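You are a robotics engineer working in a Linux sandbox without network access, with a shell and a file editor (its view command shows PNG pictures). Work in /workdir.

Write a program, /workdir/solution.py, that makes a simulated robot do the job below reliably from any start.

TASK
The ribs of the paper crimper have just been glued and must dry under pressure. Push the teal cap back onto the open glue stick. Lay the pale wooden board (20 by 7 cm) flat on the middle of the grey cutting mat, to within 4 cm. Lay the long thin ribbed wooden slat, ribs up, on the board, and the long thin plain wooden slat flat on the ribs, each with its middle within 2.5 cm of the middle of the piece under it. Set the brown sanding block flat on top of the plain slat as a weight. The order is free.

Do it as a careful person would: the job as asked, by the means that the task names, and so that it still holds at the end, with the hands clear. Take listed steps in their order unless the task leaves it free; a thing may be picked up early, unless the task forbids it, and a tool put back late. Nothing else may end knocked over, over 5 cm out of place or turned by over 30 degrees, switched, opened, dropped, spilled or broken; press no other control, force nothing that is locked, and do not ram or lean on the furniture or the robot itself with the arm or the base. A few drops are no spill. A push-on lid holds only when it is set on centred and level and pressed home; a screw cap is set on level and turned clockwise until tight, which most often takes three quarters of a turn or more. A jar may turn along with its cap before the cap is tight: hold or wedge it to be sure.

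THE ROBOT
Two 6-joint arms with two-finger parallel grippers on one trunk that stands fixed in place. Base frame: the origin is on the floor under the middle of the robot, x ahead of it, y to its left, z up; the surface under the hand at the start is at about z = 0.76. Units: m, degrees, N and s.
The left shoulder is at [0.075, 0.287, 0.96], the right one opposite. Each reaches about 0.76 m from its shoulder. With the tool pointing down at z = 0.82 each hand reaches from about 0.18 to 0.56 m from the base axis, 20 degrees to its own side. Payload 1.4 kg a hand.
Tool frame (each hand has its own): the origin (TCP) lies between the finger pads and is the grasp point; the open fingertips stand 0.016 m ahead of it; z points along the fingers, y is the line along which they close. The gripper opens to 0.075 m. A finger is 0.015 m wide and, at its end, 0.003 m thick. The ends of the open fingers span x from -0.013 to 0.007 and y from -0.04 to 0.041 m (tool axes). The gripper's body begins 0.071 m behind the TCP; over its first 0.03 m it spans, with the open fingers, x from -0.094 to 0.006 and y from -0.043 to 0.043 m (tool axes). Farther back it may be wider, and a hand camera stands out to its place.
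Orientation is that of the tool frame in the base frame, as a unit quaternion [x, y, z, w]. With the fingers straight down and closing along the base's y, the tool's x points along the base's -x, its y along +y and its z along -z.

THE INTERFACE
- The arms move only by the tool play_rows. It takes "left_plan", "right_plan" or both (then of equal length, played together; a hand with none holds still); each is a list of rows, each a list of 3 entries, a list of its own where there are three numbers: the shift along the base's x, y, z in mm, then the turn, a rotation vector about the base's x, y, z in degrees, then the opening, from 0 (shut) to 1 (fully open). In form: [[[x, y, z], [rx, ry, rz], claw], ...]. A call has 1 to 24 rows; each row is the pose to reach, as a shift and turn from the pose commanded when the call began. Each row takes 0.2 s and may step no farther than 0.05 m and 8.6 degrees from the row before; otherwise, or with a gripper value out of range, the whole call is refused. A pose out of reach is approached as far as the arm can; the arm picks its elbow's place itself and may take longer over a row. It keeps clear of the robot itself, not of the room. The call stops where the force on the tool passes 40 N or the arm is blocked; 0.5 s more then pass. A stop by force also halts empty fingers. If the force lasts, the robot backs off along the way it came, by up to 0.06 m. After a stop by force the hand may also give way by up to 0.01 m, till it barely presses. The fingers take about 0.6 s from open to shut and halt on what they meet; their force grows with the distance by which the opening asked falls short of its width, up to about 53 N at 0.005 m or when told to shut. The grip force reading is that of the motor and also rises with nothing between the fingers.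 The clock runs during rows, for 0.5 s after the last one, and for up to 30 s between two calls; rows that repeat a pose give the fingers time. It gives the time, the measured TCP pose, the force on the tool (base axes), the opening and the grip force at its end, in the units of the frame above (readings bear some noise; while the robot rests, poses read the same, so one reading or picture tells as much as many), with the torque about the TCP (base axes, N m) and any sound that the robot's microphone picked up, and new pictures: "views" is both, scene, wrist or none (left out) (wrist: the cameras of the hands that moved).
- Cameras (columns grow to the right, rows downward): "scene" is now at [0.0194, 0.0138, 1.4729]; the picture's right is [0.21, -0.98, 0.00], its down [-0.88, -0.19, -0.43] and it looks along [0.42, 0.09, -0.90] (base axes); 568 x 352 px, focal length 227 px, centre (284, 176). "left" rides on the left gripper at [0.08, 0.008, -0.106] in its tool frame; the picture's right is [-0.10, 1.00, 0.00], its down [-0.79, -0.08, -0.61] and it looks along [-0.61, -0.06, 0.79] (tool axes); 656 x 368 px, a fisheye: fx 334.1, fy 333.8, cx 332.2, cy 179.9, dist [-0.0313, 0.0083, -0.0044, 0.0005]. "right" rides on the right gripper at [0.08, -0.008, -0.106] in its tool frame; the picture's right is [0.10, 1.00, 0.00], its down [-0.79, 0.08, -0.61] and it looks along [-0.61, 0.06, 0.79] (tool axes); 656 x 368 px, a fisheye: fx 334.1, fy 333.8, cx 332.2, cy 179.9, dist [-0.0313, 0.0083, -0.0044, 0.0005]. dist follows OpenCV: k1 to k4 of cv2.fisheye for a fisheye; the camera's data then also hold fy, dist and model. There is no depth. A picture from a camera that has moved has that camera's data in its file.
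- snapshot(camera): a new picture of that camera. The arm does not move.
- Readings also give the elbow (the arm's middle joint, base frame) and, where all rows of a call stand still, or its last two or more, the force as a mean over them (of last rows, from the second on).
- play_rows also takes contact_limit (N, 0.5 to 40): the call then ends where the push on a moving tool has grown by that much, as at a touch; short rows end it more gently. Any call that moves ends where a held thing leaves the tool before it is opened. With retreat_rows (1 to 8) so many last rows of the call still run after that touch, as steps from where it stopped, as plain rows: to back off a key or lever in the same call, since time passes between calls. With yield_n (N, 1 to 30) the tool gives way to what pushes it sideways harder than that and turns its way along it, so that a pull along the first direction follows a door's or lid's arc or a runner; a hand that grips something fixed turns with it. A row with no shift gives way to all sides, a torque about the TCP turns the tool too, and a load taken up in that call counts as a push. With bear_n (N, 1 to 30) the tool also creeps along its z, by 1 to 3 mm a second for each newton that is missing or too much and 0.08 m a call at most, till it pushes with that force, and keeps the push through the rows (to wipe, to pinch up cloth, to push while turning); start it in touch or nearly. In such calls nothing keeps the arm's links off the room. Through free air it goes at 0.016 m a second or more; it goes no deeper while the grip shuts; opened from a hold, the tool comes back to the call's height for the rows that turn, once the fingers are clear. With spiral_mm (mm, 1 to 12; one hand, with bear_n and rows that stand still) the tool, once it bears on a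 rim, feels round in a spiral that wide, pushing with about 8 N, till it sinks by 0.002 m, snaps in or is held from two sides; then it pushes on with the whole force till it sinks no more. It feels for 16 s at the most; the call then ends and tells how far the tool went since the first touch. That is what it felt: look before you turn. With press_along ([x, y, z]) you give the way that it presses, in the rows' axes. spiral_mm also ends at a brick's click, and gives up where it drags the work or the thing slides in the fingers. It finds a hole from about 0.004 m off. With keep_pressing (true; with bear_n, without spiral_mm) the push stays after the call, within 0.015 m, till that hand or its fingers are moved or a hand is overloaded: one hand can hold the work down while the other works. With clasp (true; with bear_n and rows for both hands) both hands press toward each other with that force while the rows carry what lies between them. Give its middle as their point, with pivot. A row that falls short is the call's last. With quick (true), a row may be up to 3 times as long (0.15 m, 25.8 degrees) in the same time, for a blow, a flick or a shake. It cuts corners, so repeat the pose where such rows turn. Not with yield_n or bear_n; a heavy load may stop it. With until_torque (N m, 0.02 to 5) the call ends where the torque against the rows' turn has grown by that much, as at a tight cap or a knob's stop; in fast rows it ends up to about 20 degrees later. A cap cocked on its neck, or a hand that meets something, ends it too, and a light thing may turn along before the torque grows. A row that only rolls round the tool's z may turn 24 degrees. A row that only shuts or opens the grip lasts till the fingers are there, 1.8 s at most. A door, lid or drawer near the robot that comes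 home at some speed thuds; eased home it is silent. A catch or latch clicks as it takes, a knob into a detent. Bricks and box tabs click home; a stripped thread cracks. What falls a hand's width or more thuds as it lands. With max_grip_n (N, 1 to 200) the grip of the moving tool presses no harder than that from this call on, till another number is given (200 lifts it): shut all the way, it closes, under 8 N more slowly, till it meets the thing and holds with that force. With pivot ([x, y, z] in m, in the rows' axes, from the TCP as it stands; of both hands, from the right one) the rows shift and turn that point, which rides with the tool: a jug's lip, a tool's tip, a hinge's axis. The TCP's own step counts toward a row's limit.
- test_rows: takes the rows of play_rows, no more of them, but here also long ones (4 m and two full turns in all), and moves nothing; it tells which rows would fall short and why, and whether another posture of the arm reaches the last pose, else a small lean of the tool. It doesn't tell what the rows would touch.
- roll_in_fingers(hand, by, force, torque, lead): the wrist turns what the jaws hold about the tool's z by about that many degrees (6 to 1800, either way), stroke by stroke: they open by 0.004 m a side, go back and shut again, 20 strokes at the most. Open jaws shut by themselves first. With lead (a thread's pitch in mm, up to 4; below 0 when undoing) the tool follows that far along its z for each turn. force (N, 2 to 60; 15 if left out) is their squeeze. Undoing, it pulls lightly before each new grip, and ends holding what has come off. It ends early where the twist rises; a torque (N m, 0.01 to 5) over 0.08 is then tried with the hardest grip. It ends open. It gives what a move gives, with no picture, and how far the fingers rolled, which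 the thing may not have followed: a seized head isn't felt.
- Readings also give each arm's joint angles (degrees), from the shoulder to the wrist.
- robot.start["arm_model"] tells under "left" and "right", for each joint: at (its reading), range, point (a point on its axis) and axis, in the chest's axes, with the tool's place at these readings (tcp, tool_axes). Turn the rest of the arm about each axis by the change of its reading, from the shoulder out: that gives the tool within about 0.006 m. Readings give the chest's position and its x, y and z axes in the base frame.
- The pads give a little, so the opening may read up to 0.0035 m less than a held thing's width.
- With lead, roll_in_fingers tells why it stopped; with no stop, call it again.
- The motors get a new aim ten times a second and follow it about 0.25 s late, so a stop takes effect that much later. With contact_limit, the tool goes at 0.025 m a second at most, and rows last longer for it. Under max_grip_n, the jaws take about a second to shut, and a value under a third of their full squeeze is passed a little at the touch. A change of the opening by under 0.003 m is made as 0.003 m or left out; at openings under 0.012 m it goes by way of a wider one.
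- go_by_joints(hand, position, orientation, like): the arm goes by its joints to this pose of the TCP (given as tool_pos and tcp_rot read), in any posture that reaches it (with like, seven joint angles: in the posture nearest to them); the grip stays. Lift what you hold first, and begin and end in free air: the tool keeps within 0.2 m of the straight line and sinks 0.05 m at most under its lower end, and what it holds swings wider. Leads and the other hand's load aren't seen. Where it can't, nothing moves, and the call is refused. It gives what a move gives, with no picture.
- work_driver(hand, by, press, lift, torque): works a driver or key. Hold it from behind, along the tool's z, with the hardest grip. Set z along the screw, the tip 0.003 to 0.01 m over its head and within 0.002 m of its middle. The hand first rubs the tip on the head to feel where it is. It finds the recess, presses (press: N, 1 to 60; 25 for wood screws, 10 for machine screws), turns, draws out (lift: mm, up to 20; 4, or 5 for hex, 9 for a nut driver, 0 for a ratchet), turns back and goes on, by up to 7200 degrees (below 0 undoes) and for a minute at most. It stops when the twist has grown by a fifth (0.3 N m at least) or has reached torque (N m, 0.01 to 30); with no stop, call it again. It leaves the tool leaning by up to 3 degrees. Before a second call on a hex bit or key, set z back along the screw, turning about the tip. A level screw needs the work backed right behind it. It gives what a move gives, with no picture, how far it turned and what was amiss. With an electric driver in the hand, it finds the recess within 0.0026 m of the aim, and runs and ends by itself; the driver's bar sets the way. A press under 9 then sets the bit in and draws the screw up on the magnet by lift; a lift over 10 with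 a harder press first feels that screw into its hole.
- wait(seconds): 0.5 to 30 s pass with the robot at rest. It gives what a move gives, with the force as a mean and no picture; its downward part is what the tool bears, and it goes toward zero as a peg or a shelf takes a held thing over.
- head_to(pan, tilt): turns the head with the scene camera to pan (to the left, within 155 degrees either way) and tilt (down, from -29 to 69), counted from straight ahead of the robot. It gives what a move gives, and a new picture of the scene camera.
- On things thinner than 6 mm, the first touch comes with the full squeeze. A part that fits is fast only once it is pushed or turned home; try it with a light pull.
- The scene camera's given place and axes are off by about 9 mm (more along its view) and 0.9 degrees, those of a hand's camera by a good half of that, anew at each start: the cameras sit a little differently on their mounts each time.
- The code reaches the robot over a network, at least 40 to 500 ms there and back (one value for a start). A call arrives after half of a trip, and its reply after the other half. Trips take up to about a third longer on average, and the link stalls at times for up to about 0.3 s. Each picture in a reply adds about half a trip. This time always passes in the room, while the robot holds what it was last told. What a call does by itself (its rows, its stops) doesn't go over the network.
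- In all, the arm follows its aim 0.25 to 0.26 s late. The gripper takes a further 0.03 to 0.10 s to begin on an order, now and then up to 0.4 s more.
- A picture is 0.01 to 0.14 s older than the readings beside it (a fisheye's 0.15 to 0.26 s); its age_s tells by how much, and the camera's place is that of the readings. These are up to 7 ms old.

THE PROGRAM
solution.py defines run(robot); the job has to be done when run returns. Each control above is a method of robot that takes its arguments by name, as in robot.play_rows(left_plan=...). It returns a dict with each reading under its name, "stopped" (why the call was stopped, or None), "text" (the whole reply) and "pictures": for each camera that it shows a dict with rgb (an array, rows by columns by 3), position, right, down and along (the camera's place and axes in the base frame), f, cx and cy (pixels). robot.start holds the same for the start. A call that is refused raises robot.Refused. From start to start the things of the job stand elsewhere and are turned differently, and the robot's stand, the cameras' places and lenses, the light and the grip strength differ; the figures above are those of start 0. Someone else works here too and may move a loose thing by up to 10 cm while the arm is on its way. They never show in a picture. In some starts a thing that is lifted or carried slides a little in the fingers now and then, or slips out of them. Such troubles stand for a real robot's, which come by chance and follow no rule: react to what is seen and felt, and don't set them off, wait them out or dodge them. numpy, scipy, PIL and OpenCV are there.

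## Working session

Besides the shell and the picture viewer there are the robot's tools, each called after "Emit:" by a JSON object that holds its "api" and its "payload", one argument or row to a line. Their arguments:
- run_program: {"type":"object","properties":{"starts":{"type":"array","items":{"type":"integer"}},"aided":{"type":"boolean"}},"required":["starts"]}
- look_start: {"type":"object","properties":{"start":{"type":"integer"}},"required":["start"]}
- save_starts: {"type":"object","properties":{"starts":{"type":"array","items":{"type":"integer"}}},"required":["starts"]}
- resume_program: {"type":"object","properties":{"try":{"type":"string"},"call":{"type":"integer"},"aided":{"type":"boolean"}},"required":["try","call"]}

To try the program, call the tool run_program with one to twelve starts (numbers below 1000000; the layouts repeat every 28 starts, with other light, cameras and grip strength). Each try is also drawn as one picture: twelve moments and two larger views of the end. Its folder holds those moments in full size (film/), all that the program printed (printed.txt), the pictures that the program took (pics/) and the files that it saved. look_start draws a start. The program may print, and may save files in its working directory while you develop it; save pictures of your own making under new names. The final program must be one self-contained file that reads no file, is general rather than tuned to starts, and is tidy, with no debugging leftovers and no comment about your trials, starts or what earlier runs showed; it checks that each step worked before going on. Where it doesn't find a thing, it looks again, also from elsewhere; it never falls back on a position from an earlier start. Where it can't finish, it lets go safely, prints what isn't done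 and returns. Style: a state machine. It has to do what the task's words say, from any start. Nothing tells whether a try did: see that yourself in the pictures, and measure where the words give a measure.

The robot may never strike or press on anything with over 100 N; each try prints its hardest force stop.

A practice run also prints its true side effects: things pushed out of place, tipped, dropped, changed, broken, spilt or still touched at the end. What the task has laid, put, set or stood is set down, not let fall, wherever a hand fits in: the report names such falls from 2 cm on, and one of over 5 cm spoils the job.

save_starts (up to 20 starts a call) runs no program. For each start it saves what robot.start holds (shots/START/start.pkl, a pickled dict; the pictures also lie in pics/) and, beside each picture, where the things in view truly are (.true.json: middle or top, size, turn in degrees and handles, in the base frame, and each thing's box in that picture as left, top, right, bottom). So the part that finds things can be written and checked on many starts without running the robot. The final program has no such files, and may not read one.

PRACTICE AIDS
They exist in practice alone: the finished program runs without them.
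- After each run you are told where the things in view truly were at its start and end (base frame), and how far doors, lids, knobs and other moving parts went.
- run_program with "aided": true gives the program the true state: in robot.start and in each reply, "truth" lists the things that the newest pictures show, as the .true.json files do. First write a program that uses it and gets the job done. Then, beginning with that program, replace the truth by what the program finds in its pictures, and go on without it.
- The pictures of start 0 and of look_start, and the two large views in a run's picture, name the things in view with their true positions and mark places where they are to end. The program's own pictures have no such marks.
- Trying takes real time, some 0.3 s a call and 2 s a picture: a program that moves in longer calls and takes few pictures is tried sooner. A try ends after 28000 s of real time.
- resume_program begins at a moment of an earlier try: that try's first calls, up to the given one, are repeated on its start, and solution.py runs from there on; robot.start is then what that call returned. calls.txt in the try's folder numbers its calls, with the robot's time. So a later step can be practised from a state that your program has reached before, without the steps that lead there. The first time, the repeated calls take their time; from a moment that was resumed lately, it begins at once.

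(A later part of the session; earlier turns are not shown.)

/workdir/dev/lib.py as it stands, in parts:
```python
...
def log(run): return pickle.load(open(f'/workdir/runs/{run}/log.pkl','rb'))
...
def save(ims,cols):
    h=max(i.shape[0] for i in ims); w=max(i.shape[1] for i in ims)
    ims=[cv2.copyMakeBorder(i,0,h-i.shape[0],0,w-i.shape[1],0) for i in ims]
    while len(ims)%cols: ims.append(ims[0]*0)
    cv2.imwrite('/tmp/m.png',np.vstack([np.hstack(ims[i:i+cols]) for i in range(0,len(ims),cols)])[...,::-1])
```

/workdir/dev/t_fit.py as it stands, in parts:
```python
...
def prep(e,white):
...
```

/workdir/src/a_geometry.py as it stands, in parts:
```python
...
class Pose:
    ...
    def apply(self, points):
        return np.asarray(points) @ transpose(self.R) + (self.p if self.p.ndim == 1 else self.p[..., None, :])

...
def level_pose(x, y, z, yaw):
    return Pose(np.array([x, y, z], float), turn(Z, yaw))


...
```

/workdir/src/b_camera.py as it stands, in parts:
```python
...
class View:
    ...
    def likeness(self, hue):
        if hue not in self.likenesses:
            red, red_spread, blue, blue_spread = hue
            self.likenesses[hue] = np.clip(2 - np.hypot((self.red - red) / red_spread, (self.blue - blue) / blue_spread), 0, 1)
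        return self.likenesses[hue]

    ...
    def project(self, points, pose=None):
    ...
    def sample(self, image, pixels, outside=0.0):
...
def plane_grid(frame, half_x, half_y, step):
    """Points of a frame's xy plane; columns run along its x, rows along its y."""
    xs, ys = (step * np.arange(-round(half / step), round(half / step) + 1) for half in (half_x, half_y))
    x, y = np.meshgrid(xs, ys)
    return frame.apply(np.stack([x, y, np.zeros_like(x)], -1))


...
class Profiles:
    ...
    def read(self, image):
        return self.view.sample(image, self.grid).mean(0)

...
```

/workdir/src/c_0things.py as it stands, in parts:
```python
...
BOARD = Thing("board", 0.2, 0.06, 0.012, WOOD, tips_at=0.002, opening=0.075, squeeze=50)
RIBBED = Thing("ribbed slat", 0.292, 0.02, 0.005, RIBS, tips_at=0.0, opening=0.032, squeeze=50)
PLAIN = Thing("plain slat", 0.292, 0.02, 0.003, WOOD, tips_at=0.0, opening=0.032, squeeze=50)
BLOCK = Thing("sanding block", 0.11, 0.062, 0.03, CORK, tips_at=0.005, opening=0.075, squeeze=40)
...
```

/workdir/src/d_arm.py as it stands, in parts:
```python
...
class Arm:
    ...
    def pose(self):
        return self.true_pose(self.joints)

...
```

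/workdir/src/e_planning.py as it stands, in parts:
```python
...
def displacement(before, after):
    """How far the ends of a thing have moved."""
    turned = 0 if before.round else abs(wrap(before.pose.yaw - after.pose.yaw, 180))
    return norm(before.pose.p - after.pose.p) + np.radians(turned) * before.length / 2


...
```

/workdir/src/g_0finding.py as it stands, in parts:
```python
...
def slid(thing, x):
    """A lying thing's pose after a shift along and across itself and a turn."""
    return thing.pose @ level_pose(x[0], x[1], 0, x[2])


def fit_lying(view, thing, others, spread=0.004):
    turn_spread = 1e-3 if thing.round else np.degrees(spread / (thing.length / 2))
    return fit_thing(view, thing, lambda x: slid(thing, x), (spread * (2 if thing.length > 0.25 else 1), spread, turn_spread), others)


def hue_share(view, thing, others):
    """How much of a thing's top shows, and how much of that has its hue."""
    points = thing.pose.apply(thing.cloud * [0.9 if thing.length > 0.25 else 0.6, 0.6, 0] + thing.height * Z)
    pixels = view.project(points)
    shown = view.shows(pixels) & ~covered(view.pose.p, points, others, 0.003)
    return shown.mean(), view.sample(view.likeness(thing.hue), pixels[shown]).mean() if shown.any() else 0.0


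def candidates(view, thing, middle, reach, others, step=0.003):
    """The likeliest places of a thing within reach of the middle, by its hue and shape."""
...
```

```bash
cd /workdir && cat src/h_job.py dev/truth_sight.py dev/tracer.py mk_truth.sh dev/lib.py
```

```text
# ---------------------------------------------------------------- the job

MOST_SETBACKS = 14
MOST_DECISIONS = 60


class State(Enum):
    SURVEY = auto()
    DECIDE = auto()
    APPROACH = auto()
    GRASP = auto()
    CARRY = auto()
    PRESS_CAP = auto()
    SET_DOWN = auto()
    RELEASE = auto()
    RECOVER = auto()
    CONFIRM = auto()
    GIVE_UP = auto()
    DONE = auto()


class Job:
    """The state machine. Each state is the method of its name and gives the next state."""

    def __init__(self, robot):
        self.robot = robot
        self.arms = [Arm(name, robot.start) for name in ("left", "right")]
        self.driver = Driver(robot, self.arms)
        self.sight = Sight(robot, self.arms)
        self.transfer = self.layout = self.stick_home = self.stick_left_at = None
        self.planned_on = {}
        self.holding = False
        self.setbacks = self.decisions = 0

    def run(self):
        state = State.SURVEY
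        while state is not State.DONE:
            try:
                state = getattr(self, state.name.lower())()
            except (Trouble, self.robot.Refused) as trouble:
                print(f"{state.name}: {trouble}")
                self.setbacks += 1
                state = State.RECOVER if self.setbacks <= MOST_SETBACKS else State.GIVE_UP

    # ---- states

    def survey(self):
        for arm in self.arms:
            self.park(arm)
        self.sight.survey()
        for arm in self.arms:
            for point in self.sight.worth_a_look(arm):
                self.look_at(arm, point, bearing(point - arm.base))
        if self.sight.missing():
            raise Trouble("not found: " + ", ".join(self.sight.missing()))
        return State.DECIDE

    def decide(self):
        self.decisions += 1
        if self.decisions > MOST_DECISIONS:
            return State.GIVE_UP
        if self.sight.missing():
            return State.SURVEY
        self.watch_stick()
        if not self.left_to_do():
            return State.CONFIRM
        self.transfer = self.next_transfer()
        self.planned_on = dict(self.scene)
        return State.APPROACH

    def approach(self):
        arm, thing = self.transfer.arm, self.transfer.thing
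        tool = thing.pose @ self.transfer.grasp
        self.look_at(arm, (thing.pose.p + tool.p) / 2, tool_angles(tool.R)[0])
        if self.disturbed():
            return State.DECIDE
        self.driver.grip(arm, thing.opening)
        self.travel(arm, self.pick_pose().shifted(HOVER * Z), MAT_TOP + CARRY_GAP)
        self.sight.look(arm)
        return State.DECIDE if self.disturbed() else State.GRASP

    def grasp(self):
        arm, thing = self.transfer.arm, self.scene[self.transfer.thing.name]
        tool = self.pick_pose()
        self.driver.line(arm, tool.shifted(0.01 * Z), CAREFUL)
        if thing.tips_at == 0 and thing.bottom < MAT_TOP + BOARD.height + 0.001:
            over = self.driver.touch_down(arm, tool, 0.008)
            thing = thing.at(thing.pose.shifted(over * Z))
        else:
            self.driver.line(arm, tool, SLOW)
            over = arm.pose.p[2] - tool.p[2]
        if over > 0.005:
            raise Trouble(f"the fingers were held up over the {thing.name}")
        self.driver.grip(arm, 0, thing.squeeze)
        self.holding = True
        self.transfer = replace(self.transfer, thing=thing, grasp=seated_grasp(thing, arm.pose, self.transfer.grasp))
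        self.check_hold()
        self.driver.line(arm, arm.pose.shifted(0.015 * Z), 2 * SLOW)
        self.check_hold()
        return State.CARRY

    def carry(self):
        arm, thing = self.transfer.arm, self.transfer.thing
        self.look_in_hand()
        lift = (TIP - SEAT + 0.028) if thing.name == CAP.name else CARRY_GAP
        goal = (self.transfer.target @ self.transfer.grasp).shifted(lift * Z)
        way, cost = carrying_route(self.transfer, arm.pose, goal, self.scene.values(), self.sight.mat)
        if cost == np.inf:
            raise Trouble(f"there is no way to carry the {thing.name}")
        self.driver.follow(arm, way, CAREFUL)
        self.look_in_hand()
        return State.PRESS_CAP if thing.name == CAP.name else State.SET_DOWN

    def press_cap(self):
        arm, grasp = self.transfer.arm, self.transfer.grasp

        def rim_at(height, ahead, tilt):
            stick = self.scene[STICK.name].pose
            rim = Pose(stick.p + height * Z, self.transfer.target.R) @ tipped_cap(grasp, tilt)
            tool = rim @ grasp
            return tool.shifted(ahead * heading(tool_angles(tool.R)[0]))

        for height in (TIP + 0.022, TIP + 0.009):
            self.driver.line(arm, rim_at(height, 0, CAP_TILT), SLOW)
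            self.look_in_hand()
            grasp = self.transfer.grasp
        for height, ahead, tilt in ((NECK + 0.005, 0, CAP_TILT), (NECK - 0.002, -0.003, CAP_TILT),
                                    (NECK - 0.005, -0.001, CAP_TILT / 2), (SEAT + 0.004, 0, 0)):
            goal = rim_at(height, ahead, tilt)
            self.driver.line(arm, goal, SLOW)
            if arm.pose.p[2] - goal.p[2] > 0.005:
                raise Trouble("the cap does not go over the glue stick's neck")
        self.driver.heard = ""
        self.driver.touch_down(arm, rim_at(SEAT + 0.002, 0, 0), 0.008)
        for _ in range(9):
            self.driver.press(arm, goal, 2.5)
            if "snap" in self.driver.heard:
                break
        else:
            raise Trouble("the cap did not snap home")
        self.sight.note_capped()
        return State.RELEASE

    def set_down(self):
        arm = self.transfer.arm
        self.driver.line(arm, (self.transfer.target @ self.transfer.grasp).shifted(0.01 * Z), 2 * SLOW)
        self.look_in_hand()
        if self.driver.touch_down(arm, self.transfer.target @ self.transfer.grasp, 0.015) > 0.006:
            raise Trouble(f"the {self.transfer.thing.name} was held up over its place")
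        self.sight.note_placed(self.transfer.thing.at(self.transfer.target))
        self.stick_left_at = self.scene[STICK.name].pose.p
        return State.RELEASE

    def release(self):
        arm, thing = self.transfer.arm, self.transfer.thing
        self.let_go(arm, thing.opening)
        self.sight.look(arm)
        self.look_at(arm, self.transfer.target.p, tool_angles(arm.pose.R)[0])
        return State.DECIDE

    def recover(self):
        if self.holding and self.grips_something():
            self.put_back()
        elif self.holding:
            self.let_go(self.transfer.arm, self.transfer.thing.opening)
        self.layout = None
        return State.SURVEY

    def confirm(self):
        for arm in self.arms:
            self.park(arm)
        self.sight.survey()
        if self.sight.missing() or self.left_to_do():
            return State.SURVEY
        print("Done: the cap is on, and the board, both slats and the block are stacked on the mat.")
        return State.DONE

    def give_up(self):
        print("Not done: " + "; ".join(self.left_to_do()))
        return State.DONE

    # ---- deciding

    @property
    def scene(self):
        return self.sight.scene

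    def left_to_do(self):
        steps = [f"the {thing.name} is not in its place" for thing in STACK[stacked(self.scene, self.sight.mat):]]
        if not self.sight.capped:
            steps.insert(0, "the cap is not on the glue stick")
        if STICK.name in self.scene and norm(self.scene[STICK.name].pose.p - self.stick_home) > 0.045:
            steps.append("the glue stick is not back in its place")
        return steps

    def watch_stick(self):
        """The glue stick belongs where it stood, or where someone else has put it."""
        place = self.scene[STICK.name].pose.p
        if self.stick_home is None or norm(place - self.stick_left_at) > 0.02:
            self.stick_home, self.layout = place, None
        self.stick_left_at = place

    def next_transfer(self):
        mat, things = self.sight.mat, list(self.scene.values())
        stick = self.scene[STICK.name]
        if not self.sight.capped:
            return self.chosen(CAP, capping_transfers(self.arms, self.scene[CAP.name], stick, things))
        level = stacked(self.scene, mat)
        if level == len(STACK):
            return self.chosen(STICK, homing_transfers(self.arms, stick, self.stick_home, things))
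        if self.layout is None:
            self.layout = plan_layout(self.arms, mat, self.scene, level, self.stick_home)
        board, standing = self.layout
        if apart(standing.pose, stick.pose) > 0.008:
            return self.chosen(STICK, Picks(self.arms, stick, things).to(standing.pose, things))
        if level and apart(board, self.scene[BOARD.name].pose) < 0.008:
            board = self.scene[BOARD.name].pose
        else:
            level = 0
        thing = self.scene[STACK[level].name]
        for later in (self.scene[later.name] for later in STACK[:level:-1]):
            if lane(board).gap_to(later) < 0 or (later.bottom > thing.bottom + 0.002 and later.gap_to(thing) < 0):
                return self.chosen(later, parking_transfers(self.arms, mat, later, things, board))
        target = board if level == 0 else place_on(self.scene, level)
        transfer = easiest(Picks(self.arms, thing, things).to(target, things), things, mat)
        return transfer or self.chosen(thing, parking_transfers(self.arms, mat, thing, things, board))

    def chosen(self, thing, transfers):
        transfer = easiest(transfers, self.scene.values(), self.sight.mat)
        if transfer is None:
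            raise Trouble(f"there is no way to move the {thing.name}")
        return transfer

    def disturbed(self):
        """Whether something is not where it was when the transfer was planned."""
        moved = [name for name, thing in self.planned_on.items()
                 if name not in self.scene or displacement(thing, self.scene[name]) > 0.012]
        if moved:
            self.layout = None
        return bool(moved)

    # ---- doing

    def pick_pose(self):
        return self.scene[self.transfer.thing.name].pose @ self.transfer.grasp

    def travel(self, arm, goal, floor):
        way, cost = route(arm, arm.pose, goal, Body.of_hand(arm.opening), self.scene.values(), floor, self.sight.mat)
        if cost == np.inf:
            raise Trouble(f"the {arm.name} hand finds no way")
        self.driver.follow(arm, way.then(goal), FAST)

    def park(self, arm):
        if norm(arm.pose.p - PARKED[arm.name].p) > 0.04:
            self.travel(arm, PARKED[arm.name], MAT_TOP + HOVER)

    def look_at(self, arm, point, yaw):
        self.park(next(other for other in self.arms if other is not arm))
        self.travel(arm, viewpoint(arm, point, yaw), MAT_TOP + CARRY_GAP)
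        if arm.claw < 1:
            self.driver.grip(arm, FULL_OPENING)
        self.sight.look(arm)

    def grips_something(self):
        return self.transfer.arm.opening > 0.004

    def check_hold(self):
        thing, opening = self.transfer.thing, self.transfer.arm.opening
        if not -0.005 < opening - thing.width < 0.006:
            raise Trouble(f"the {thing.name} is not held: the fingers are {1000 * opening:.0f} mm apart")

    def look_in_hand(self):
        self.check_hold()
        grasp = self.sight.look_in_hand(self.transfer.arm, self.transfer.thing, self.transfer.grasp)
        self.transfer = replace(self.transfer, grasp=grasp)

    def let_go(self, arm, opening):
        self.driver.relax(arm)
        self.driver.grip(arm, opening)
        self.holding = False
        self.driver.line(arm, arm.pose.shifted(HOVER * Z), 2 * SLOW)

    def put_back(self):
        arm, thing = self.transfer.arm, self.transfer.thing
        origin = thing.pose @ self.transfer.grasp
        self.driver.relax(arm)
        if apart(arm.pose, origin) > 0.005:
            way, cost = carrying_route(self.transfer, arm.pose, origin.shifted(0.015 * Z), self.scene.values(), self.sight.mat)
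            self.driver.follow(arm, way.then(origin.shifted(0.015 * Z)), CAREFUL)
        self.driver.touch_down(arm, origin, 0.02)
        self.let_go(arm, min(arm.opening + 0.015, FULL_OPENING))


def run(robot):
    Job(robot).run()
import pickle,time
np.set_printoptions(precision=3,suppress=True,linewidth=200)
NAMES={'scrap board':BOARD,'three-rib crimper slat':RIBBED,'spare slat':PLAIN,'sanding block':BLOCK,'glue stick':STICK,'glue stick cap':CAP}
OUT=open('out.txt','w'); LOG=[]
def say(*a): print(*a,file=OUT,flush=True)
class Sight:
    def __init__(s,robot,arms):
        s.robot,s.arms=robot,arms; s.scene={}; s.capped=False; s.T={}; s.truth(robot.start)
        t=s.T['cutting mat']; s.mat=level_pose(*t['centre'][:2],MAT_TOP,t['yaw']); s.update()
        for a in arms: s.calibrate(a,robot.start,True,'start')
    def truth(s,r): s.T.update({t['name']:t for t in r.get('truth',[]) if 'centre' in t and 'size' in t})
    def update(s,skip=None):
        for n,th in NAMES.items():
            if n not in s.T or th.name==skip or (th is CAP and s.capped): continue
            t=s.T[n]; z=t['centre'][2]-(.089 if th is STICK else th.height)/2
            levels=np.array([.76,.762]+([.774] if th is RIBBED else [.779] if th is PLAIN else [.782] if th is BLOCK else [])); k=abs(levels-z).argmin()
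            z=levels[k] if abs(levels[k]-z)<.0025 else z
            yaw=t['yaw']
            if th.name in s.scene: old=s.scene[th.name].pose.yaw; yaw=old if th.round else old+wrap(yaw-old,180)
            s.scene[th.name]=th.at(level_pose(*t['centre'][:2],z,yaw))
    def calibrate(s,a,r,empty,tag,held=None):
        v=View(r['pictures'][a.name]); p0=a.pose
        if empty and a.finger_fits<4: a.fit_fingers(v)
        a.hide_hand(v); things=[t for t in s.scene.values() if not held or t.name!=held[0].name]+([held[0].at(a.pose@held[1].inverse())] if held else [])
        f=a.learn(v,s.mat,things)
        pic=dict(r['pictures'][a.name]); pic['rgb']=cv2.imencode('.png',np.asarray(pic['rgb'],np.uint8))[1].tobytes()
        c=a.camera_in_tool()
        LOG.append(dict(tag=tag,cam=a.name,pic=pic,truth=r.get('truth'),T=dict(s.T),pose=(v.pose.p,v.pose.R),tool=(a.pose.p,a.pose.R),mount=(c.p,c.R),opening=a.opening,joints=a.joints,capped=s.capped,held=held and (held[0].name,held[1].p,held[1].R),fit=(f.agreeing,f.expected)))
        say('   look',len(LOG)-1,a.name[0],tag,f.agreeing,'/',f.expected,'jump',(a.pose.minus(p0)*[1e3,1e3,1e3,1,1,1]).round(1))
    def survey(s):
        r=s.robot.head_to(pan=0,tilt=58); s.truth(r); s.update()
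        pic=dict(r['pictures']['scene']); pic['rgb']=cv2.imencode('.png',np.asarray(pic['rgb'],np.uint8))[1].tobytes()
        LOG.append(dict(tag='survey',cam='scene',pic=pic,truth=r.get('truth'),T=dict(s.T),capped=s.capped,joints=[a.joints for a in s.arms]))
    def worth_a_look(s,arm):
        return [s.mat.apply([-arm.side*.12*np.sign(s.mat.R[1,0]*-1),0,0])]
    def missing(s): return [t.name for t in THINGS if t.name not in s.scene and not(t is CAP and s.capped)]
    def look(s,a):
        r=s.robot.snapshot(camera=a.name); s.truth(r); s.update(); s.calibrate(a,r,True,STATE[0])
    def look_in_hand(s,a,thing,grasp):
        r=s.robot.snapshot(camera=a.name); s.truth(r); s.update(thing.name); s.calibrate(a,r,False,STATE[0],(thing,grasp))
        n=next(k for k,v in NAMES.items() if v.name==thing.name); t=s.T[n]; e=a.pose@grasp.inverse()
        d=(np.array(t['centre'])-e.apply([0,0,(.089 if n=='glue stick' else thing.height)/2]))@e.R
        say('     in hand',thing.name,'true-believed',(d*1e3).round(1),'dyaw %.1f'%wrap(t['yaw']-e.yaw,180),'tilt',t['tilt'],'op',a.opening)
        return grasp
    def note_capped(s): s.capped=True; s.scene.pop('cap')
    def note_placed(s,thing): s.scene[thing.name]=thing
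STATE=['']

def _wrap_states():
    for st in State:
        n=st.name.lower()
        if hasattr(Job,n):
            def w(self,f=getattr(Job,n),n=n):
                STATE[0]=n; t0=time.time()
                try: r=f(self)
                except Exception as e: say('!!',n,repr(e)); raise
                if n=='decide' and r is State.APPROACH:
                    t=self.transfer; a=tool_angles(t.grasp.R)
                    say(f'== {t.thing.name} {t.arm.name} tilt {a[1]:.0f} lean {a[2]:.0f} off {t.grasp.p[0]*np.cos(np.radians(a[0]))*1e3:.0f} cost {t.cost:.1f}',t.thing.pose.p,'%.0f'%t.thing.pose.yaw,'->',t.target.p,'%.0f'%t.target.yaw,'%.0fs'%(time.time()-t0))
                if n=='release' and hasattr(self.sight,'T') and self.sight.T:
                    t=self.transfer; k=next(k for k,v in NAMES.items() if v.name==t.thing.name); u=self.sight.T[k]
                    say('   placed',((np.array(u['centre'])-t.target.apply([0,0,t.thing.height/2]))@t.target.R*1e3).round(1),'dyaw %.1f'%wrap(u['yaw']-t.target.yaw,180),'tilt',u['tilt'])
                return r
            setattr(Job,n,w)
    f0=Driver.touch_down
    def td(self,arm,goal,deepest):
        r=f0(self,arm,goal,deepest); say('   touch',((arm.pose.p-goal.p)@turn(Z,tool_angles(goal.R)[0])*1e3).round(1),'aim depth %.1f'%((arm.true_pose(arm.aim).p[2]-goal.p[2])*1e3),'F',arm.force); return r
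    Driver.touch_down=td
    f2=Driver.press
    def pr(self,arm,pose,more):
        f2(self,arm,pose,more); say('   press',((arm.pose.p-pose.p)@turn(Z,tool_angles(pose.R)[0])*1e3).round(1),(arm.aim-arm.joints).round(1)[1:4],'F',arm.force)
    Driver.press=pr
    f1=Driver.read
    def rd(self,reply):
        f1(self,reply)
        if reply.get('heard') or reply.get('stopped'): say('   HEARD/STOP',reply.get('heard'),reply.get('stopped'),reply['time_s'],[a.force for a in self.arms],[a.opening for a in self.arms])
    Driver.read=rd
_wrap_states()
def run(robot):
    try: Job(robot).run()
    finally: pickle.dump(LOG,open('log.pkl','wb'))
cd /workdir; cat src/[a-f]_*.py dev/truth_sight.py src/h_job.py dev/tracer.py > solution.py; python3 -m pyflakes solution.py 2>/dev/null | head; python3 -m py_compile solution.py
import sys,json,pickle,time,glob
exec(''.join(open(f).read() for f in sorted(glob.glob('/workdir/src/[a-g]_*.py'))))
np.set_printoptions(precision=3,suppress=True,linewidth=200)
NAMES={'scrap board':BOARD,'three-rib crimper slat':RIBBED,'spare slat':PLAIN,'sanding block':BLOCK,'glue stick':STICK,'glue stick cap':CAP}
def log(run): return pickle.load(open(f'/workdir/runs/{run}/log.pkl','rb'))
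def pic(e):
    p=dict(e['pic']); p['rgb']=cv2.imdecode(np.frombuffer(p['rgb'],np.uint8),1); return p
def view(e):
    v=View(pic(e))
    if 'pose' in e: v.pose=Pose(*e['pose'])
    return v
def true_mat(e):
    t=e['T']['cutting mat']; return level_pose(*t['centre'][:2],MAT_TOP,t['yaw'])
def true_scene(e):
    out={}
    for n,th in NAMES.items():
        if n in e['T']:
            t=e['T'][n]; z=t['centre'][2]-(.089 if th is STICK else th.height)/2
            out[th.name]=th.at(level_pose(*t['centre'][:2],z,t['yaw']))
    return out
def dots(im,px,col,sc):
    for p in px.reshape(-1,2):
        if np.all(abs(p)<3000): cv2.circle(im,tuple(int(round(c)) for c in (p+.5)*sc*4-2),3,col,-1,cv2.LINE_AA,2)
def big(e,sc): return cv2.resize(pic(e)['rgb'],None,fx=sc,fy=sc,interpolation=cv2.INTER_CUBIC)
def save(ims,cols):
    h=max(i.shape[0] for i in ims); w=max(i.shape[1] for i in ims)
    ims=[cv2.copyMakeBorder(i,0,h-i.shape[0],0,w-i.shape[1],0) for i in ims]
    while len(ims)%cols: ims.append(ims[0]*0)
    cv2.imwrite('/tmp/m.png',np.vstack([np.hstack(ims[i:i+cols]) for i in range(0,len(ims),cols)])[...,::-1])
```

```bash
cd /workdir && cat dev/t_fit.py dev/s_fit.py dev/v_fit.py dev/par.sh dev/plan_all.sh dev/t_plan.py dev/show.py; ls runs; cat runs/013_start16/out.txt | head -60; ls shots/0 shots/0/pics
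```

```text
exec(open('/workdir/dev/lib.py').read())
def prep(e,white):
    v=view(e); sc=true_scene(e); mat=true_mat(e)
    if e['capped']: sc.pop('cap',None)
    else: sc['glue stick']=OPEN_STICK.at(sc['glue stick'].pose)
    for n,t in sc.items():
        if not(e.get('held') and e['held'][0]==n):
            z=np.array([.76,.762,.774,.779,.782]); sc[n]=t.at(Pose(np.r_[t.pose.p[:2],z[abs(z-t.bottom+1e-5).argmin()]],t.pose.R))
    if e['cam']=='scene': cov=np.diag(np.array([.01]*3+[1]*3)**2)
    else:
        a=Arm.__new__(Arm); a.opening=e['opening']; a.camera_in_tool=lambda:Pose(*e['mount']); a.hide_hand(v); cov=np.diag(np.array([.001]*3+[.3]*3)**2)
    f=register(v,mat,cov,list(sc.values()),e['cam']=='scene')
    if f.share<.85 or f.expected<25: return None,sc,mat
    v.pose=v.pose.nudged(f.x); w=mat_white(v,mat,list(sc.values()))
    if w is not None: white[e['cam']]=w
    v.balance(white.get(e['cam'],np.ones(3))); return v,sc,mat
if __name__=='__main__':
  run=sys.argv[1]; white={}; R=[]; rng=np.random.default_rng(0)
  for k,e in enumerate(log(run)[:52]):
    v,sc,mat=prep(e,white)
    if v is None: continue
    for n,t in sc.items():
        if e.get('held') and e['held'][0]==n: continue
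        oth=[o for o in sc.values() if o is not t]; g=t.at(slid(t,rng.normal(size=3)*[.002,.002,0 if t.round else .7]))
        f=fit_lying(v,g,oth); d=t.pose.inverse()@slid(g,f.x); sd=np.sqrt(np.diag(np.linalg.inv(f.information+np.diag([1e3,1e3,.01]))))
        R.append(dict(run=run,k=k,cam=e['cam'],tag=e['tag'],name=n+('O' if t.hue is PURPLE else ''),share=f.share,n=f.expected,err=np.r_[d.p[:2]*1e3,d.yaw],sd=sd*[1e3,1e3,1],dist=norm(v.pose.p-t.pose.p),z=t.bottom,hue=hue_share(v,t,oth)))
  pickle.dump(R,open(f'/tmp/fit_{run}.pkl','wb'))
import pickle,glob,numpy as np
np.set_printoptions(precision=2,suppress=True,linewidth=200)
R=sum([pickle.load(open(f,'rb')) for f in glob.glob('/tmp/fit_*.pkl')],[])
for n in sorted({r['name'] for r in R}):
  for lab,c in (('scene',lambda r:r['cam']=='scene'),('<.22',lambda r:r['dist']<.22),('<.35',lambda r:.22<=r['dist']<.35),('far',lambda r:r['dist']>=.35 and r['cam']!='scene')):
   for st in (0,1):
    S=[r for r in R if r['name']==n and c(r) and r['n']>=20 and (r['z']>.77)==st]
    if len(S)<3: continue
    sh=np.array([r['share'] for r in S]); E=np.array([np.where(r['sd']<[3,2,1.5],abs(r['err']),np.nan) for r in S]); H=np.array([r['hue'][1] for r in S if r['hue'][0]>.3] or [9])
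    with np.testing.suppress_warnings() as w:
        w.filter(RuntimeWarning); print(f'{n[:11]:11s}{"*" if st else " "}{lab:5s} n{len(S):4d} share',np.percentile(sh,[1,10,50]),'hue',np.percentile(H,[1,10,50]),'err50',np.nanpercentile(E,50,0).round(1),'95',np.nanpercentile(E,95,0).round(1))
# v_fit.py name cols size run:k,k ...   blue = truth outline, red = fit
import sys; A=sys.argv[1:]; __name__='x'
exec(open('/workdir/dev/t_fit.py').read())
ims=[]; S=int(A[2])
for spec in A[3:]:
    run,ks=spec.split(':'); L=log(run)
    for k in map(int,ks.split(',')):
        e=L[k]; v,sc,mat=prep(e,{}); t=next(t for n,t in sc.items() if n.startswith(A[0])); oth=[o for o in sc.values() if o is not t]
        f=fit_lying(v,t,oth); P=[v.project(p.apply(outline(t,p.inverse().apply(v.pose.p))[0])) for p in (t.pose,slid(t,f.x))]
        q=P[0][v.shows(P[0])]; c=(q.min(0)+q.max(0))/2; r=np.ptp(q,axis=0).max()/2+8; z=S/2/r
        im=cv2.warpAffine(pic(e)['rgb'],np.array([[z,0,S/2-z*c[0]],[0,z,S/2-z*c[1]]]),(S,S),flags=cv2.INTER_CUBIC)
        for p,col in zip(P,((0,0,255),(255,0,0))): dots(im,(p-c)*z+S/2,col,1)
        cv2.putText(im,f'{run[4:]}:{k} {f.agreeing}/{f.expected} {(f.x*[1e3,1e3,1]).round(1)}',(3,14),0,.45,(255,0,255)); ims.append(im)
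save(ims,int(A[1]))
# par.sh script runs...
s=$1; shift; printf '%s\n' "$@" | OMP_NUM_THREADS=1 OPENBLAS_NUM_THREADS=1 xargs -P2 -n1 python3 $s
cd /workdir; (OMP_NUM_THREADS=1 python3 dev/t_plan.py $(seq 0 2 27) > /tmp/p0.txt & OMP_NUM_THREADS=1 python3 dev/t_plan.py $(seq 1 2 27) > /tmp/p1.txt; wait); sort -n /tmp/p0.txt /tmp/p1.txt | sed 's/ l-\?0 / /g; s/cap:[^|]*| //; s/ribbed :/R:/g; s/plain s:/P:/g; s/sanding:/S:/g; s/board:/B:/g; s/ c[0-9.]*//g'
import sys,json,pickle,time,glob
exec(''.join(open(f).read() for f in sorted(glob.glob('/workdir/src/[a-f]_*.py'))))
np.set_printoptions(precision=3,suppress=True,linewidth=200)
NAMES={'scrap board':BOARD,'three-rib crimper slat':RIBBED,'spare slat':PLAIN,'sanding block':BLOCK,'glue stick':STICK,'glue stick cap':CAP}
def load(s):
    st=pickle.load(open(f'/workdir/shots/{s}/start.pkl','rb')); T={}
    for c in ['scene','left','right']:
        for t in json.load(open(f'/workdir/shots/{s}/pics/000_{c}.true.json'))['things']:
            if 'centre' in t and 'size' in t: T[t['name']]=t
    mat=level_pose(*T['cutting mat']['centre'][:2],MAT_TOP,T['cutting mat']['yaw'])
    scene={th.name:th.at(level_pose(*T[n]['centre'][:2],T[n]['foot_top_z'][0],T[n]['yaw'])) for n,th in NAMES.items()}
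    return st,mat,scene
def desc(t):
    a=tool_angles(t.grasp.R); off=t.grasp.p[0]*np.cos(np.radians(a[0]))
    return f'{t.thing.name[:7]}:{t.arm.name[0]} t{a[1]:.0f} l{a[2]:.0f} o{off*1e3:.0f} c{t.cost:.1f}'
def carry(t,scene,mat):
    r,c=carrying_route(t,t.thing.pose@t.grasp,t.target@t.grasp,scene.values(),mat)
    return ' h%.0f'%(((r@t.grasp.inverse()).p[:,2].max()-MAT_TOP)*1e3)
if __name__=='__main__':
  for s in map(int,sys.argv[1:] or range(28)):
    st,mat,scene=load(s); arms=[Arm(n,st) for n in('left','right')]; t0=time.time(); out=[]
    ts=capping_transfers(arms,scene['cap'],scene['glue stick'],list(scene.values())); t=easiest(ts,scene.values(),mat); out.append(desc(t) if t else 'CAPFAIL'); scene.pop('cap')
    home=scene['glue stick'].pose.p
    board,stick=plan_layout(arms,mat,scene,0,home); out.append(f'[yaw {board.yaw:.0f} off {apart(board,mat)*1e3:.0f} {time.time()-t0:.0f}s]')
    def do(ts,tag=''):
        t=easiest(ts,scene.values(),mat)
        if not t: out.append('FAIL'+tag+str(len(ts))); return
        out.append(tag+desc(t)+carry(t,scene,mat)); scene[t.thing.name]=t.thing.at(t.target)
    if stick is not scene['glue stick']: do(Picks(arms,scene['glue stick'],scene.values()).to(stick.pose,scene.values()),'*')
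    for th in STACK[:0:-1]:
        if lane(board).gap_to(scene[th.name])<0: do(parking_transfers(arms,mat,scene[th.name],list(scene.values()),board),'*park ')
    for placed in stack_on(board):
        ts=Picks(arms,scene[placed.name],scene.values()).to(placed.pose,scene.values())
        if not ts:
            do(parking_transfers(arms,mat,scene[placed.name],list(scene.values()),board),'*stage ')
            ts=Picks(arms,scene[placed.name],scene.values()).to(placed.pose,scene.values())
        do(ts)
    print(s,' | '.join(out),f'{time.time()-t0:.0f}s',flush=True)
import sys,pickle,cv2,numpy as np
# show.py cols scale crop(x0,y0,x1,y1|-) run:idx,idx ...
cols=int(sys.argv[1]); sc=float(sys.argv[2]); ims=[]
for spec in sys.argv[4:]:
  run,idx=spec.split(':'); L=pickle.load(open(f'/workdir/runs/{run}/log.pkl','rb'))
  for k in idx.split(','):
    e=L[int(k)]; im=cv2.imdecode(np.frombuffer(e['pic']['rgb'],np.uint8),1)
    big=np.zeros((368,656,3),np.uint8); big[:im.shape[0],:im.shape[1]]=im; im=big
    if sys.argv[3]!='-': x0,y0,x1,y1=map(int,sys.argv[3].split(',')); im=im[y0:y1,x0:x1]
    im=cv2.resize(im,None,fx=sc,fy=sc,interpolation=cv2.INTER_CUBIC if sc>1 else cv2.INTER_AREA); cv2.putText(im,f'{run[9:]}:{k} {e["tag"]}',(4,14),0,.5,(255,0,0),1); ims.append(im)
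while len(ims)%cols: ims.append(ims[0]*0)
cv2.imwrite('/tmp/m.png',np.vstack([np.hstack(ims[i:i+cols]) for i in range(0,len(ims),cols)])[...,::-1])
003_start1
004_start21
004_start7
004_start9
005_start1
006_start1
007_start1
008_start9
009_start3
010_start3
011_start2
012_start0
012_start14
012_start21
012_start25
012_start3
012_start8
013_start10
013_start11
013_start12
013_start13
013_start15
013_start16
013_start19
013_start20
013_start21
013_start4
013_start5
013_start6
014_start5
015_start3
016_start3
   look 0 l start 394 / 351 jump [ 2.5  3.6  5.7  0.6  0.  -2.9]
   look 1 r start 421 / 362 jump [ 1.7 -6.2  4.2 -0.6  2.5 -1.1]
   look 3 l survey 429 / 344 jump [ 2.1  2.1  0.8 -0.   0.   0.1]
   look 4 r survey 200 / 361 jump [-26.4  -5.6 -25.4  -1.    1.6  -0.2]
== cap right tilt 20 lean 0 off -2 cost 0.2 [ 0.332 -0.092  0.762] -45 -> [ 0.47  -0.025  0.832] -15 4s
   look 5 r approach 329 / 289 jump [ 2.  -4.3  3.  -0.5  0.3  0.1]
   look 6 r approach 168 / 370 jump [ 3.  -3.8  2.  -0.3  0.1 -0.3]
   look 7 r carry 160 / 255 jump [ 0.5 -1.6  1.  -0.1 -0.   0.1]
     in hand cap true-believed [ 8.  -6.3 -2.8] dyaw 1.1 tilt 1 op 0.0241
   look 8 r carry 111 / 249 jump [ 8.7  4.2 14.3  0.5 -2.5 -0.1]
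     in hand cap true-believed [7.9 4.6 0.5] dyaw 0.9 tilt 2 op 0.0241
   look 9 r press_cap 145 / 267 jump [-0.2 -0.  -0.1  0.   0.1  0. ]
     in hand cap true-believed [ 1.2 -6.   0.1] dyaw 0.8 tilt 15 op 0.0241
   look 10 r press_cap 125 / 269 jump [-1.  -1.1  0.  -0.1 -0.  -0.2]
     in hand cap true-believed [ 0.7 -3.9  1.2] dyaw 1.1 tilt 15 op 0.0241
   touch [ 2.3 -0.1 -4.8] aim depth -13.9 F [2.3 1.6 2.8]
   press [-0.9  0.1 -8.7] [1.6 0.6 0.6] F [2.7 1.2 6.1]
   press [-3.6  1.3 -9.6] [2.5 1.  0.8] F [-2.  -1.3  6.6]
   press [ -3.9   1.5 -10.4] [3.2 1.6 0.9] F [-2.5 -0.7  8.4]
   HEARD/STOP snap None 85.8 [array([ 0.7,  0.1, -0.8]), array([ 0.5,  1.5, 13. ])] [0.0749, 0.0241]
   press [ -4.5   1.5 -12. ] [3.7 2.3 0.8] F [ 0.5  1.5 13. ]
   look 11 r release 147 / 309 jump [ 2.3  1.1  4.3 -0.1 -0.4 -0. ]
   look 12 r release 71 / 318 jump [0. 0. 0. 0. 0. 0.]
   placed [ 1.   0.3 -0. ] dyaw 1.0 tilt 0
== glue stick left tilt 20 lean 0 off -0 cost 0.2 [ 0.471 -0.025  0.762] 40 -> [0.464 0.011 0.762] 40 58s
   look 13 l approach 520 / 400 jump [-1.6  0.2 -0.1 -0.1  0.1 -0. ]
   look 14 l approach 441 / 323 jump [-2.6 -1.7 -0.4 -0.2  0.1 -0.3]
   look 15 l carry 434 / 329 jump [ 0.1 -0.1 -0.1  0.1  0.  -0.1]
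     in hand glue stick true-believed [ -0.   -2.2 -12.5] dyaw 5.0 tilt 0 op 0.0252
   look 16 l carry 458 / 335 jump [-0.9 -0.3 -0.4  0.1  0.1 -0.1]
     in hand glue stick true-believed [ -0.   -1.6 -13.4] dyaw 5.1 tilt 0 op 0.0248
   look 17 l set_down 461 / 334 jump [-0.2 -0.3  0.4 -0.1 -0.  -0. ]
     in hand glue stick true-believed [  0.1  -2.3 -12.4] dyaw 5.1 tilt 0 op 0.0248
   touch [ 2.2 -0.2 11.5] aim depth -10.2 F [-1.1  0.2  6.9]
!! set_down Trouble('the glue stick was held up over its place')
   touch [ 4.4 -0.4 11.1] aim depth -10.6 F [ 3.7 -2.3  8.3]
   look 19 l survey 442 / 342 jump [ 0.6  0.8 -0.   0.  -0.   0.2]
   look 20 r survey 105 / 313 jump [ 8.4  3.4  8.1  1.3 -0.2 -0.3]
== glue stick left tilt 30 lean 0 off -1 cost 0.8 [ 0.477 -0.027  0.762] 40 -> [0.591 0.044 0.762] 40 67s
   look 21 l approach 483 / 393 jump [ 0.7  0.8 -0.   0.1 -0.1  0.1]
   look 22 l approach 344 / 292 jump [ 0.2  0.  -0.3  0.  -0.  -0.1]
   look 23 l carry 348 / 290 jump [-0.   0.2 -0.3  0.1 -0.  -0.1]
     in hand glue stick true-believed [ 0.1 -0.3 -0.6] dyaw 5.2 tilt 2 op 0.0252
   look 24 l carry 293 / 257 jump [-0.5 -2.2  1.7 -0.1  0.  -0.1]
     in hand glue stick true-believed [-0.8  0.  -0.6] dyaw 5.3 tilt 1 op 0.0252
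   look 25 l set_down 320 / 281 jump [-0.6 -0.3 -0.1 -0.   0.  -0.1]
     in hand glue stick true-believed [-0.7 -0.2 -0.5] dyaw 5.1 tilt 1 op 0.0252
   touch [-1.3 -0.2 -0.4] aim depth -11.3 F [-6.6  3.6  0.3]
   look 26 l release 277 / 251 jump [-0.3 -0.1  0.3  0.  -0.  -0.1]
   look 27 l release 493 / 400 jump [-0.9 -0.5 -0.2  0.   0.1 -0.1]
   placed [-0.6  1.9 -3. ] dyaw 5.0 tilt 0
== board right tilt 14 lean 0 off -3 cost 0.1 [ 0.51  -0.166  0.762] 33 -> [ 0.507 -0.062  0.762] -30 2s
   look 28 r approach 362 / 360 jump [ 9.   4.1  7.5  1.8 -0.4  0.2]
   look 29 r approach 365 / 313 jump [-4.1 -1.7  4.6  0.6 -0.1  0.4]
   look 30 r carry 298 / 251 jump [-0.9 -0.7  2.6  0.3 -0.1  0.2]
     in hand board true-believed [ 1.3 -0.1 -3.8] dyaw 0.3 tilt 1 op 0.059
   look 31 r carry 104 / 220 jump [ 1.   0.8  0.1  0.  -0.1 -0.1]
     in hand board true-believed [5.1 0.6 2.3] dyaw 0.2 tilt 1 op 0.059
   look 32 r set_down 83 / 227 jump [ 0.1  0.   0.4  0.  -0.  -0. ]
     in hand board true-believed [ 4.6 -0.3  0.3] dyaw 0.0 tilt 1 op 0.059
shots/0:
pics
start.pkl

shots/0/pics:
000_left.json
000_left.png
000_left.true.json
000_right.json
000_right.png
000_right.true.json
000_scene.json
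000_scene.png
000_scene.true.json
```

```bash
cd /workdir && python3 dev/show.py 3 0.8 - 013_start4:2,3,4 013_start10:2,3,4 013_start20:2,3,4 013_start21:2,3,4
```

```text
(no output)
```

View /tmp/m.png

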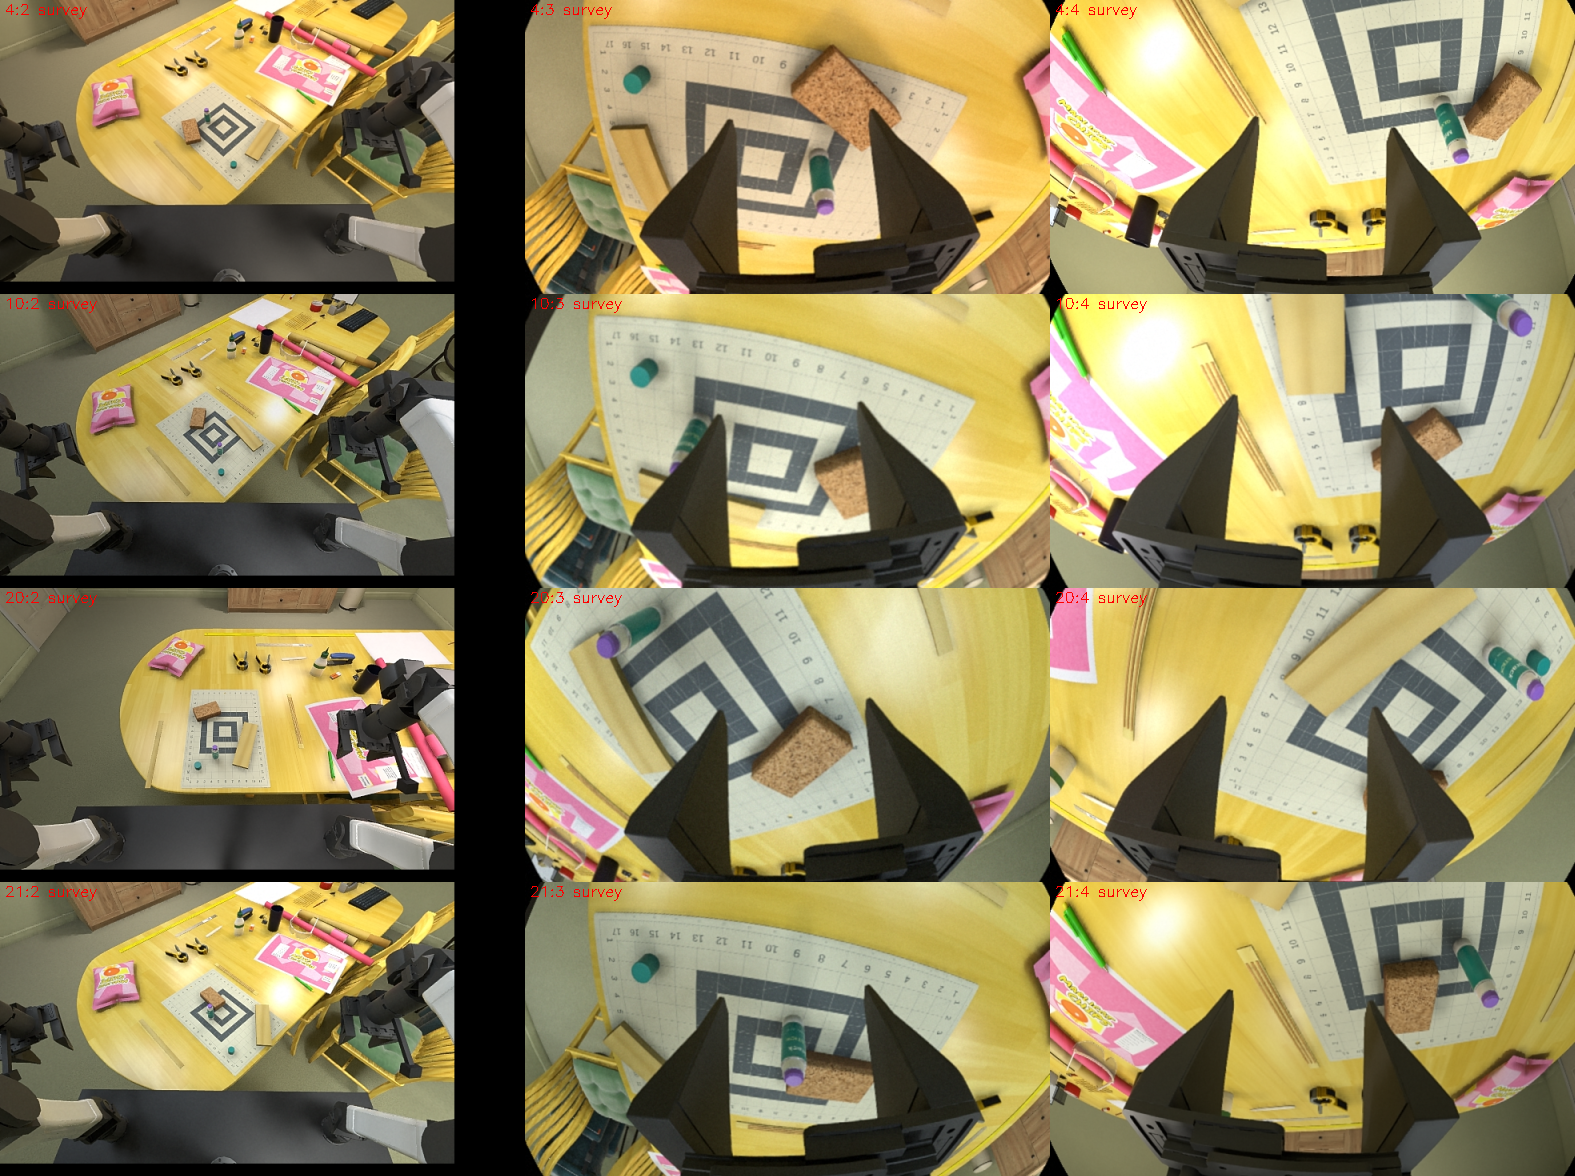

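```bash
cd /workdir && cat > dev/t_cand.py <<'EOF'
import sys; A=sys.argv[1:]; __name__='x'
exec(open('/workdir/dev/t_fit.py').read())
run=A[0]; L=log(run); e=L[2]; v,sc,mat=prep(e,{})
out=[]
found={}
for n in ['glue stick','cap','sanding block','board','ribbed slat','plain slat']:
    t=sc[n]; t0=time.time(); oth=list(found.values())
    cs=candidates(v,t,mat.p,0.36,oth); res=[]
    for c in cs:
        f=fit_lying(v,c,oth,0.006); g=c.at(slid(c,f.x)); res.append((f.share,f.expected,hue_share(v,g,oth)[1],displacement(g,t),g))
    good=[r for r in res if r[3]<.025]; bad=[r for r in res if r[3]>=.025]
    found[n]=t
    out.append(f'{n[:5]} '+(' '.join(f'G{res.index(r)}:{r[0]:.2f}/{r[2]:.2f}/{r[3]*1e3:.0f}' for r in good[:1]) or 'NONE')+' '+' '.join(f'b{r[0]:.2f}/{r[2]:.2f}' for r in sorted(bad,key=lambda r:-r[0])[:1]))
print(run[4:],' | '.join(out))
EOF
time sh dev/par.sh dev/t_cand.py $(ls runs | grep -E '^01[23]')
```

```text
start14 glue  G0:0.92/0.68/2 b0.46/0.00 | cap G0:1.00/1.00/1 b0.00/0.00 | sandi G0:1.00/0.91/1 b0.31/0.43 | board G0:0.81/1.00/2 b0.56/0.51 | ribbe G0:1.00/0.87/4 b0.85/0.82 | plain G0:1.00/0.98/4 b0.45/0.59
start0 glue  G0:0.87/0.51/1 b0.48/0.00 | cap G0:0.81/1.00/2 b0.00/0.00 | sandi G0:0.96/0.93/2 b0.39/0.48 | board G0:0.94/1.00/1 b0.38/0.94 | ribbe G0:0.74/0.78/4 b0.63/0.85 | plain G3:1.00/1.00/5 b0.57/0.80
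start21 glue  G0:0.93/0.85/2 b0.51/0.00 | cap G0:1.00/1.00/1 b0.00/0.00 | sandi G0:0.97/0.93/2 b0.41/0.63 | board G0:0.94/1.00/3 b0.61/0.92 | ribbe G0:0.97/0.86/3 b0.40/0.64 | plain G1:1.00/1.00/3 b0.54/0.39
start25 glue  G0:0.93/0.39/2 b0.49/0.00 | cap G0:1.00/1.00/1 b0.00/0.00 | sandi G0:1.00/0.93/1 b0.33/0.66 | board G0:0.93/1.00/2 b0.28/0.88 | ribbe G0:0.79/0.86/3 b0.63/0.78 | plain G0:1.00/0.99/3 b1.00/0.68
start3 glue  G0:0.94/0.39/3 b0.55/0.00 | cap G0:1.00/1.00/1 b0.00/0.00 | sandi G0:1.00/0.84/1 b0.31/0.32 | board G0:0.78/1.00/2 b0.39/1.00 | ribbe G0:0.74/0.73/7 b0.68/0.81 | plain G0:1.00/1.00/3 b0.95/0.74
start8 glue  G0:0.89/0.42/3 b0.42/0.00 | cap G0:1.00/1.00/2 b0.00/0.00 | sandi G0:1.00/0.92/1 b0.39/0.32 | board G0:0.85/1.00/1 b0.51/0.88 | ribbe G0:1.00/0.85/4 b0.85/0.85 | plain G0:0.50/0.01/23 b1.00/0.67
start10 glue  G0:0.89/0.69/2 b0.56/0.00 | cap G0:1.00/1.00/1 b0.00/0.00 | sandi G0:0.99/0.94/1 b0.41/0.60 | board G0:0.84/1.00/1 b0.59/0.80 | ribbe G0:0.99/0.90/3 b0.43/0.69 | plain NONE b0.45/0.92
start11 glue  G0:0.93/0.80/0 b0.53/0.00 | cap G0:1.00/1.00/1 b0.00/0.00 | sandi G0:1.00/0.96/1 b0.28/0.42 | board G0:0.91/1.00/2 b0.49/0.99 | ribbe G0:0.97/0.90/3 b0.22/0.58 | plain G0:1.00/1.00/3 b0.48/0.82
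start12 glue  G0:0.93/0.47/1 b0.49/0.00 | cap G0:1.00/1.00/1 b0.00/0.00 | sandi G0:1.00/0.91/1 b0.48/0.48 | board G0:0.91/1.00/1 b0.51/0.86 | ribbe G0:0.85/0.85/4 b0.15/0.42 | plain G1:0.98/1.00/4 b0.50/0.78
start13 glue  G0:0.81/0.64/1 b0.51/0.00 | cap G0:0.81/1.00/2 b0.00/0.00 | sandi G0:0.61/0.94/3 b0.27/0.42 | board G0:0.91/1.00/3 b0.49/0.83 | ribbe G0:0.93/0.85/10 b0.43/0.73 | plain G0:0.35/0.12/24 b0.68/0.85
start15 glue  G0:0.92/0.47/1 b0.51/0.00 | cap G0:1.00/1.00/1 b0.00/0.00 | sandi G0:1.00/0.90/1 b0.31/0.35 | board G0:0.88/1.00/2 b0.39/0.99 | ribbe G0:0.99/0.88/3 b0.49/0.71 | plain G0:1.00/1.00/4 b0.56/0.42
start16 glue  G0:0.96/0.76/0 b0.55/0.00 | cap G0:1.00/1.00/1 b0.00/0.00 | sandi G0:0.93/0.88/1 b0.34/0.46 | board G0:0.84/1.00/1 b0.33/0.97 | ribbe G0:0.94/0.86/3 b0.66/0.78 | plain G0:1.00/1.00/3 b0.48/0.79
start20 glue  G0:0.90/0.56/1 b0.55/0.00 | cap G0:1.00/1.00/1 b0.00/0.00 | sandi G0:1.00/0.96/1 b0.38/0.24 | board G0:0.86/1.00/1 b0.42/0.96 | ribbe G0:0.97/0.97/3 b0.15/0.91 | plain G2:0.96/1.00/3 b0.43/0.95
start19 glue  G0:0.86/0.61/2 b0.54/0.00 | cap G0:1.00/1.00/1 b0.00/0.00 | sandi G0:1.00/0.92/1 b0.39/0.37 | board G0:0.97/1.00/3 b0.46/0.69 | ribbe G0:0.75/0.72/4 b0.60/0.78 | plain G0:0.96/1.00/4 b0.99/0.82
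start21 glue  G0:0.94/0.84/2 b0.52/0.00 | cap G0:1.00/1.00/1 b0.00/0.00 | sandi G0:0.97/0.93/2 b0.42/0.64 | board G0:0.93/1.00/3 b0.62/0.94 | ribbe G0:0.99/0.86/3 b0.38/0.69 | plain G0:1.00/1.00/4 b0.52/0.74
start4 glue  G0:0.94/0.37/1 b0.49/0.00 | cap G0:1.00/1.00/1 b0.00/0.00 | sandi G0:0.98/0.90/1 b0.40/0.33 | board G0:0.89/1.00/1 b0.56/0.62 | ribbe G0:0.91/0.88/5 b0.35/0.85 | plain G0:1.00/1.00/3 b0.91/0.70
start5 glue  G0:0.90/0.66/0 b0.57/0.00 | cap G0:1.00/1.00/1 b0.00/0.00 | sandi G0:1.00/0.91/2 b0.32/0.34 | board G0:0.85/1.00/2 b0.51/0.96 | ribbe G0:0.91/0.85/4 b0.47/0.81 | plain G0:0.79/0.97/16 b0.51/0.79
start6 glue  G0:0.90/0.89/1 b0.46/0.00 | cap G0:1.00/1.00/1 b0.00/0.00 | sandi G0:0.84/0.93/2 b0.31/0.34 | board G0:0.94/1.00/2 b0.46/0.66 | ribbe G1:0.60/0.74/6 b0.88/0.81 | plain G0:0.90/0.00/21 b0.87/0.87
real	0m35.324s
user	1m4.692s
sys	0m4.974s
```

```bash
cd /workdir && cat > dev/v_cand.py <<'EOF'
import sys; A=sys.argv[1:]; __name__='x'
exec(open('/workdir/dev/t_fit.py').read())
ims=[]
for run in A[1:]:
    L=log(run); e=L[2]; v,sc,mat=prep(e,{}); t=next(t for n,t in sc.items() if n.startswith(A[0])); oth=[o for o in sc.values() if o is not t and (o.length<.25 or t.hue is WOOD)]
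    pts=plane_grid(level_pose(*mat.p[:2],MAT_TOP,0),.5,.5,.002); px=v.project(pts)
    rgb=v.sample(v.rgb,px).astype(np.uint8); lk=v.sample(v.likeness(t.hue),px); lk=np.dstack([lk*255]*3).astype(np.uint8)
    for k,c in enumerate(candidates(v,t,mat.p,.36,oth)):
        q=((c.pose.apply(c.corners)[:,:2]-mat.p[:2]+.5)/.002).astype(np.int32); cv2.polylines(lk,[q],True,(255,60*k,0),1)
    ims+= [rgb,lk]
save(ims,4)
EOF
python3 dev/v_cand.py plain 012_start8 013_start10 013_start13 013_start6
```

```text
(no output)
```

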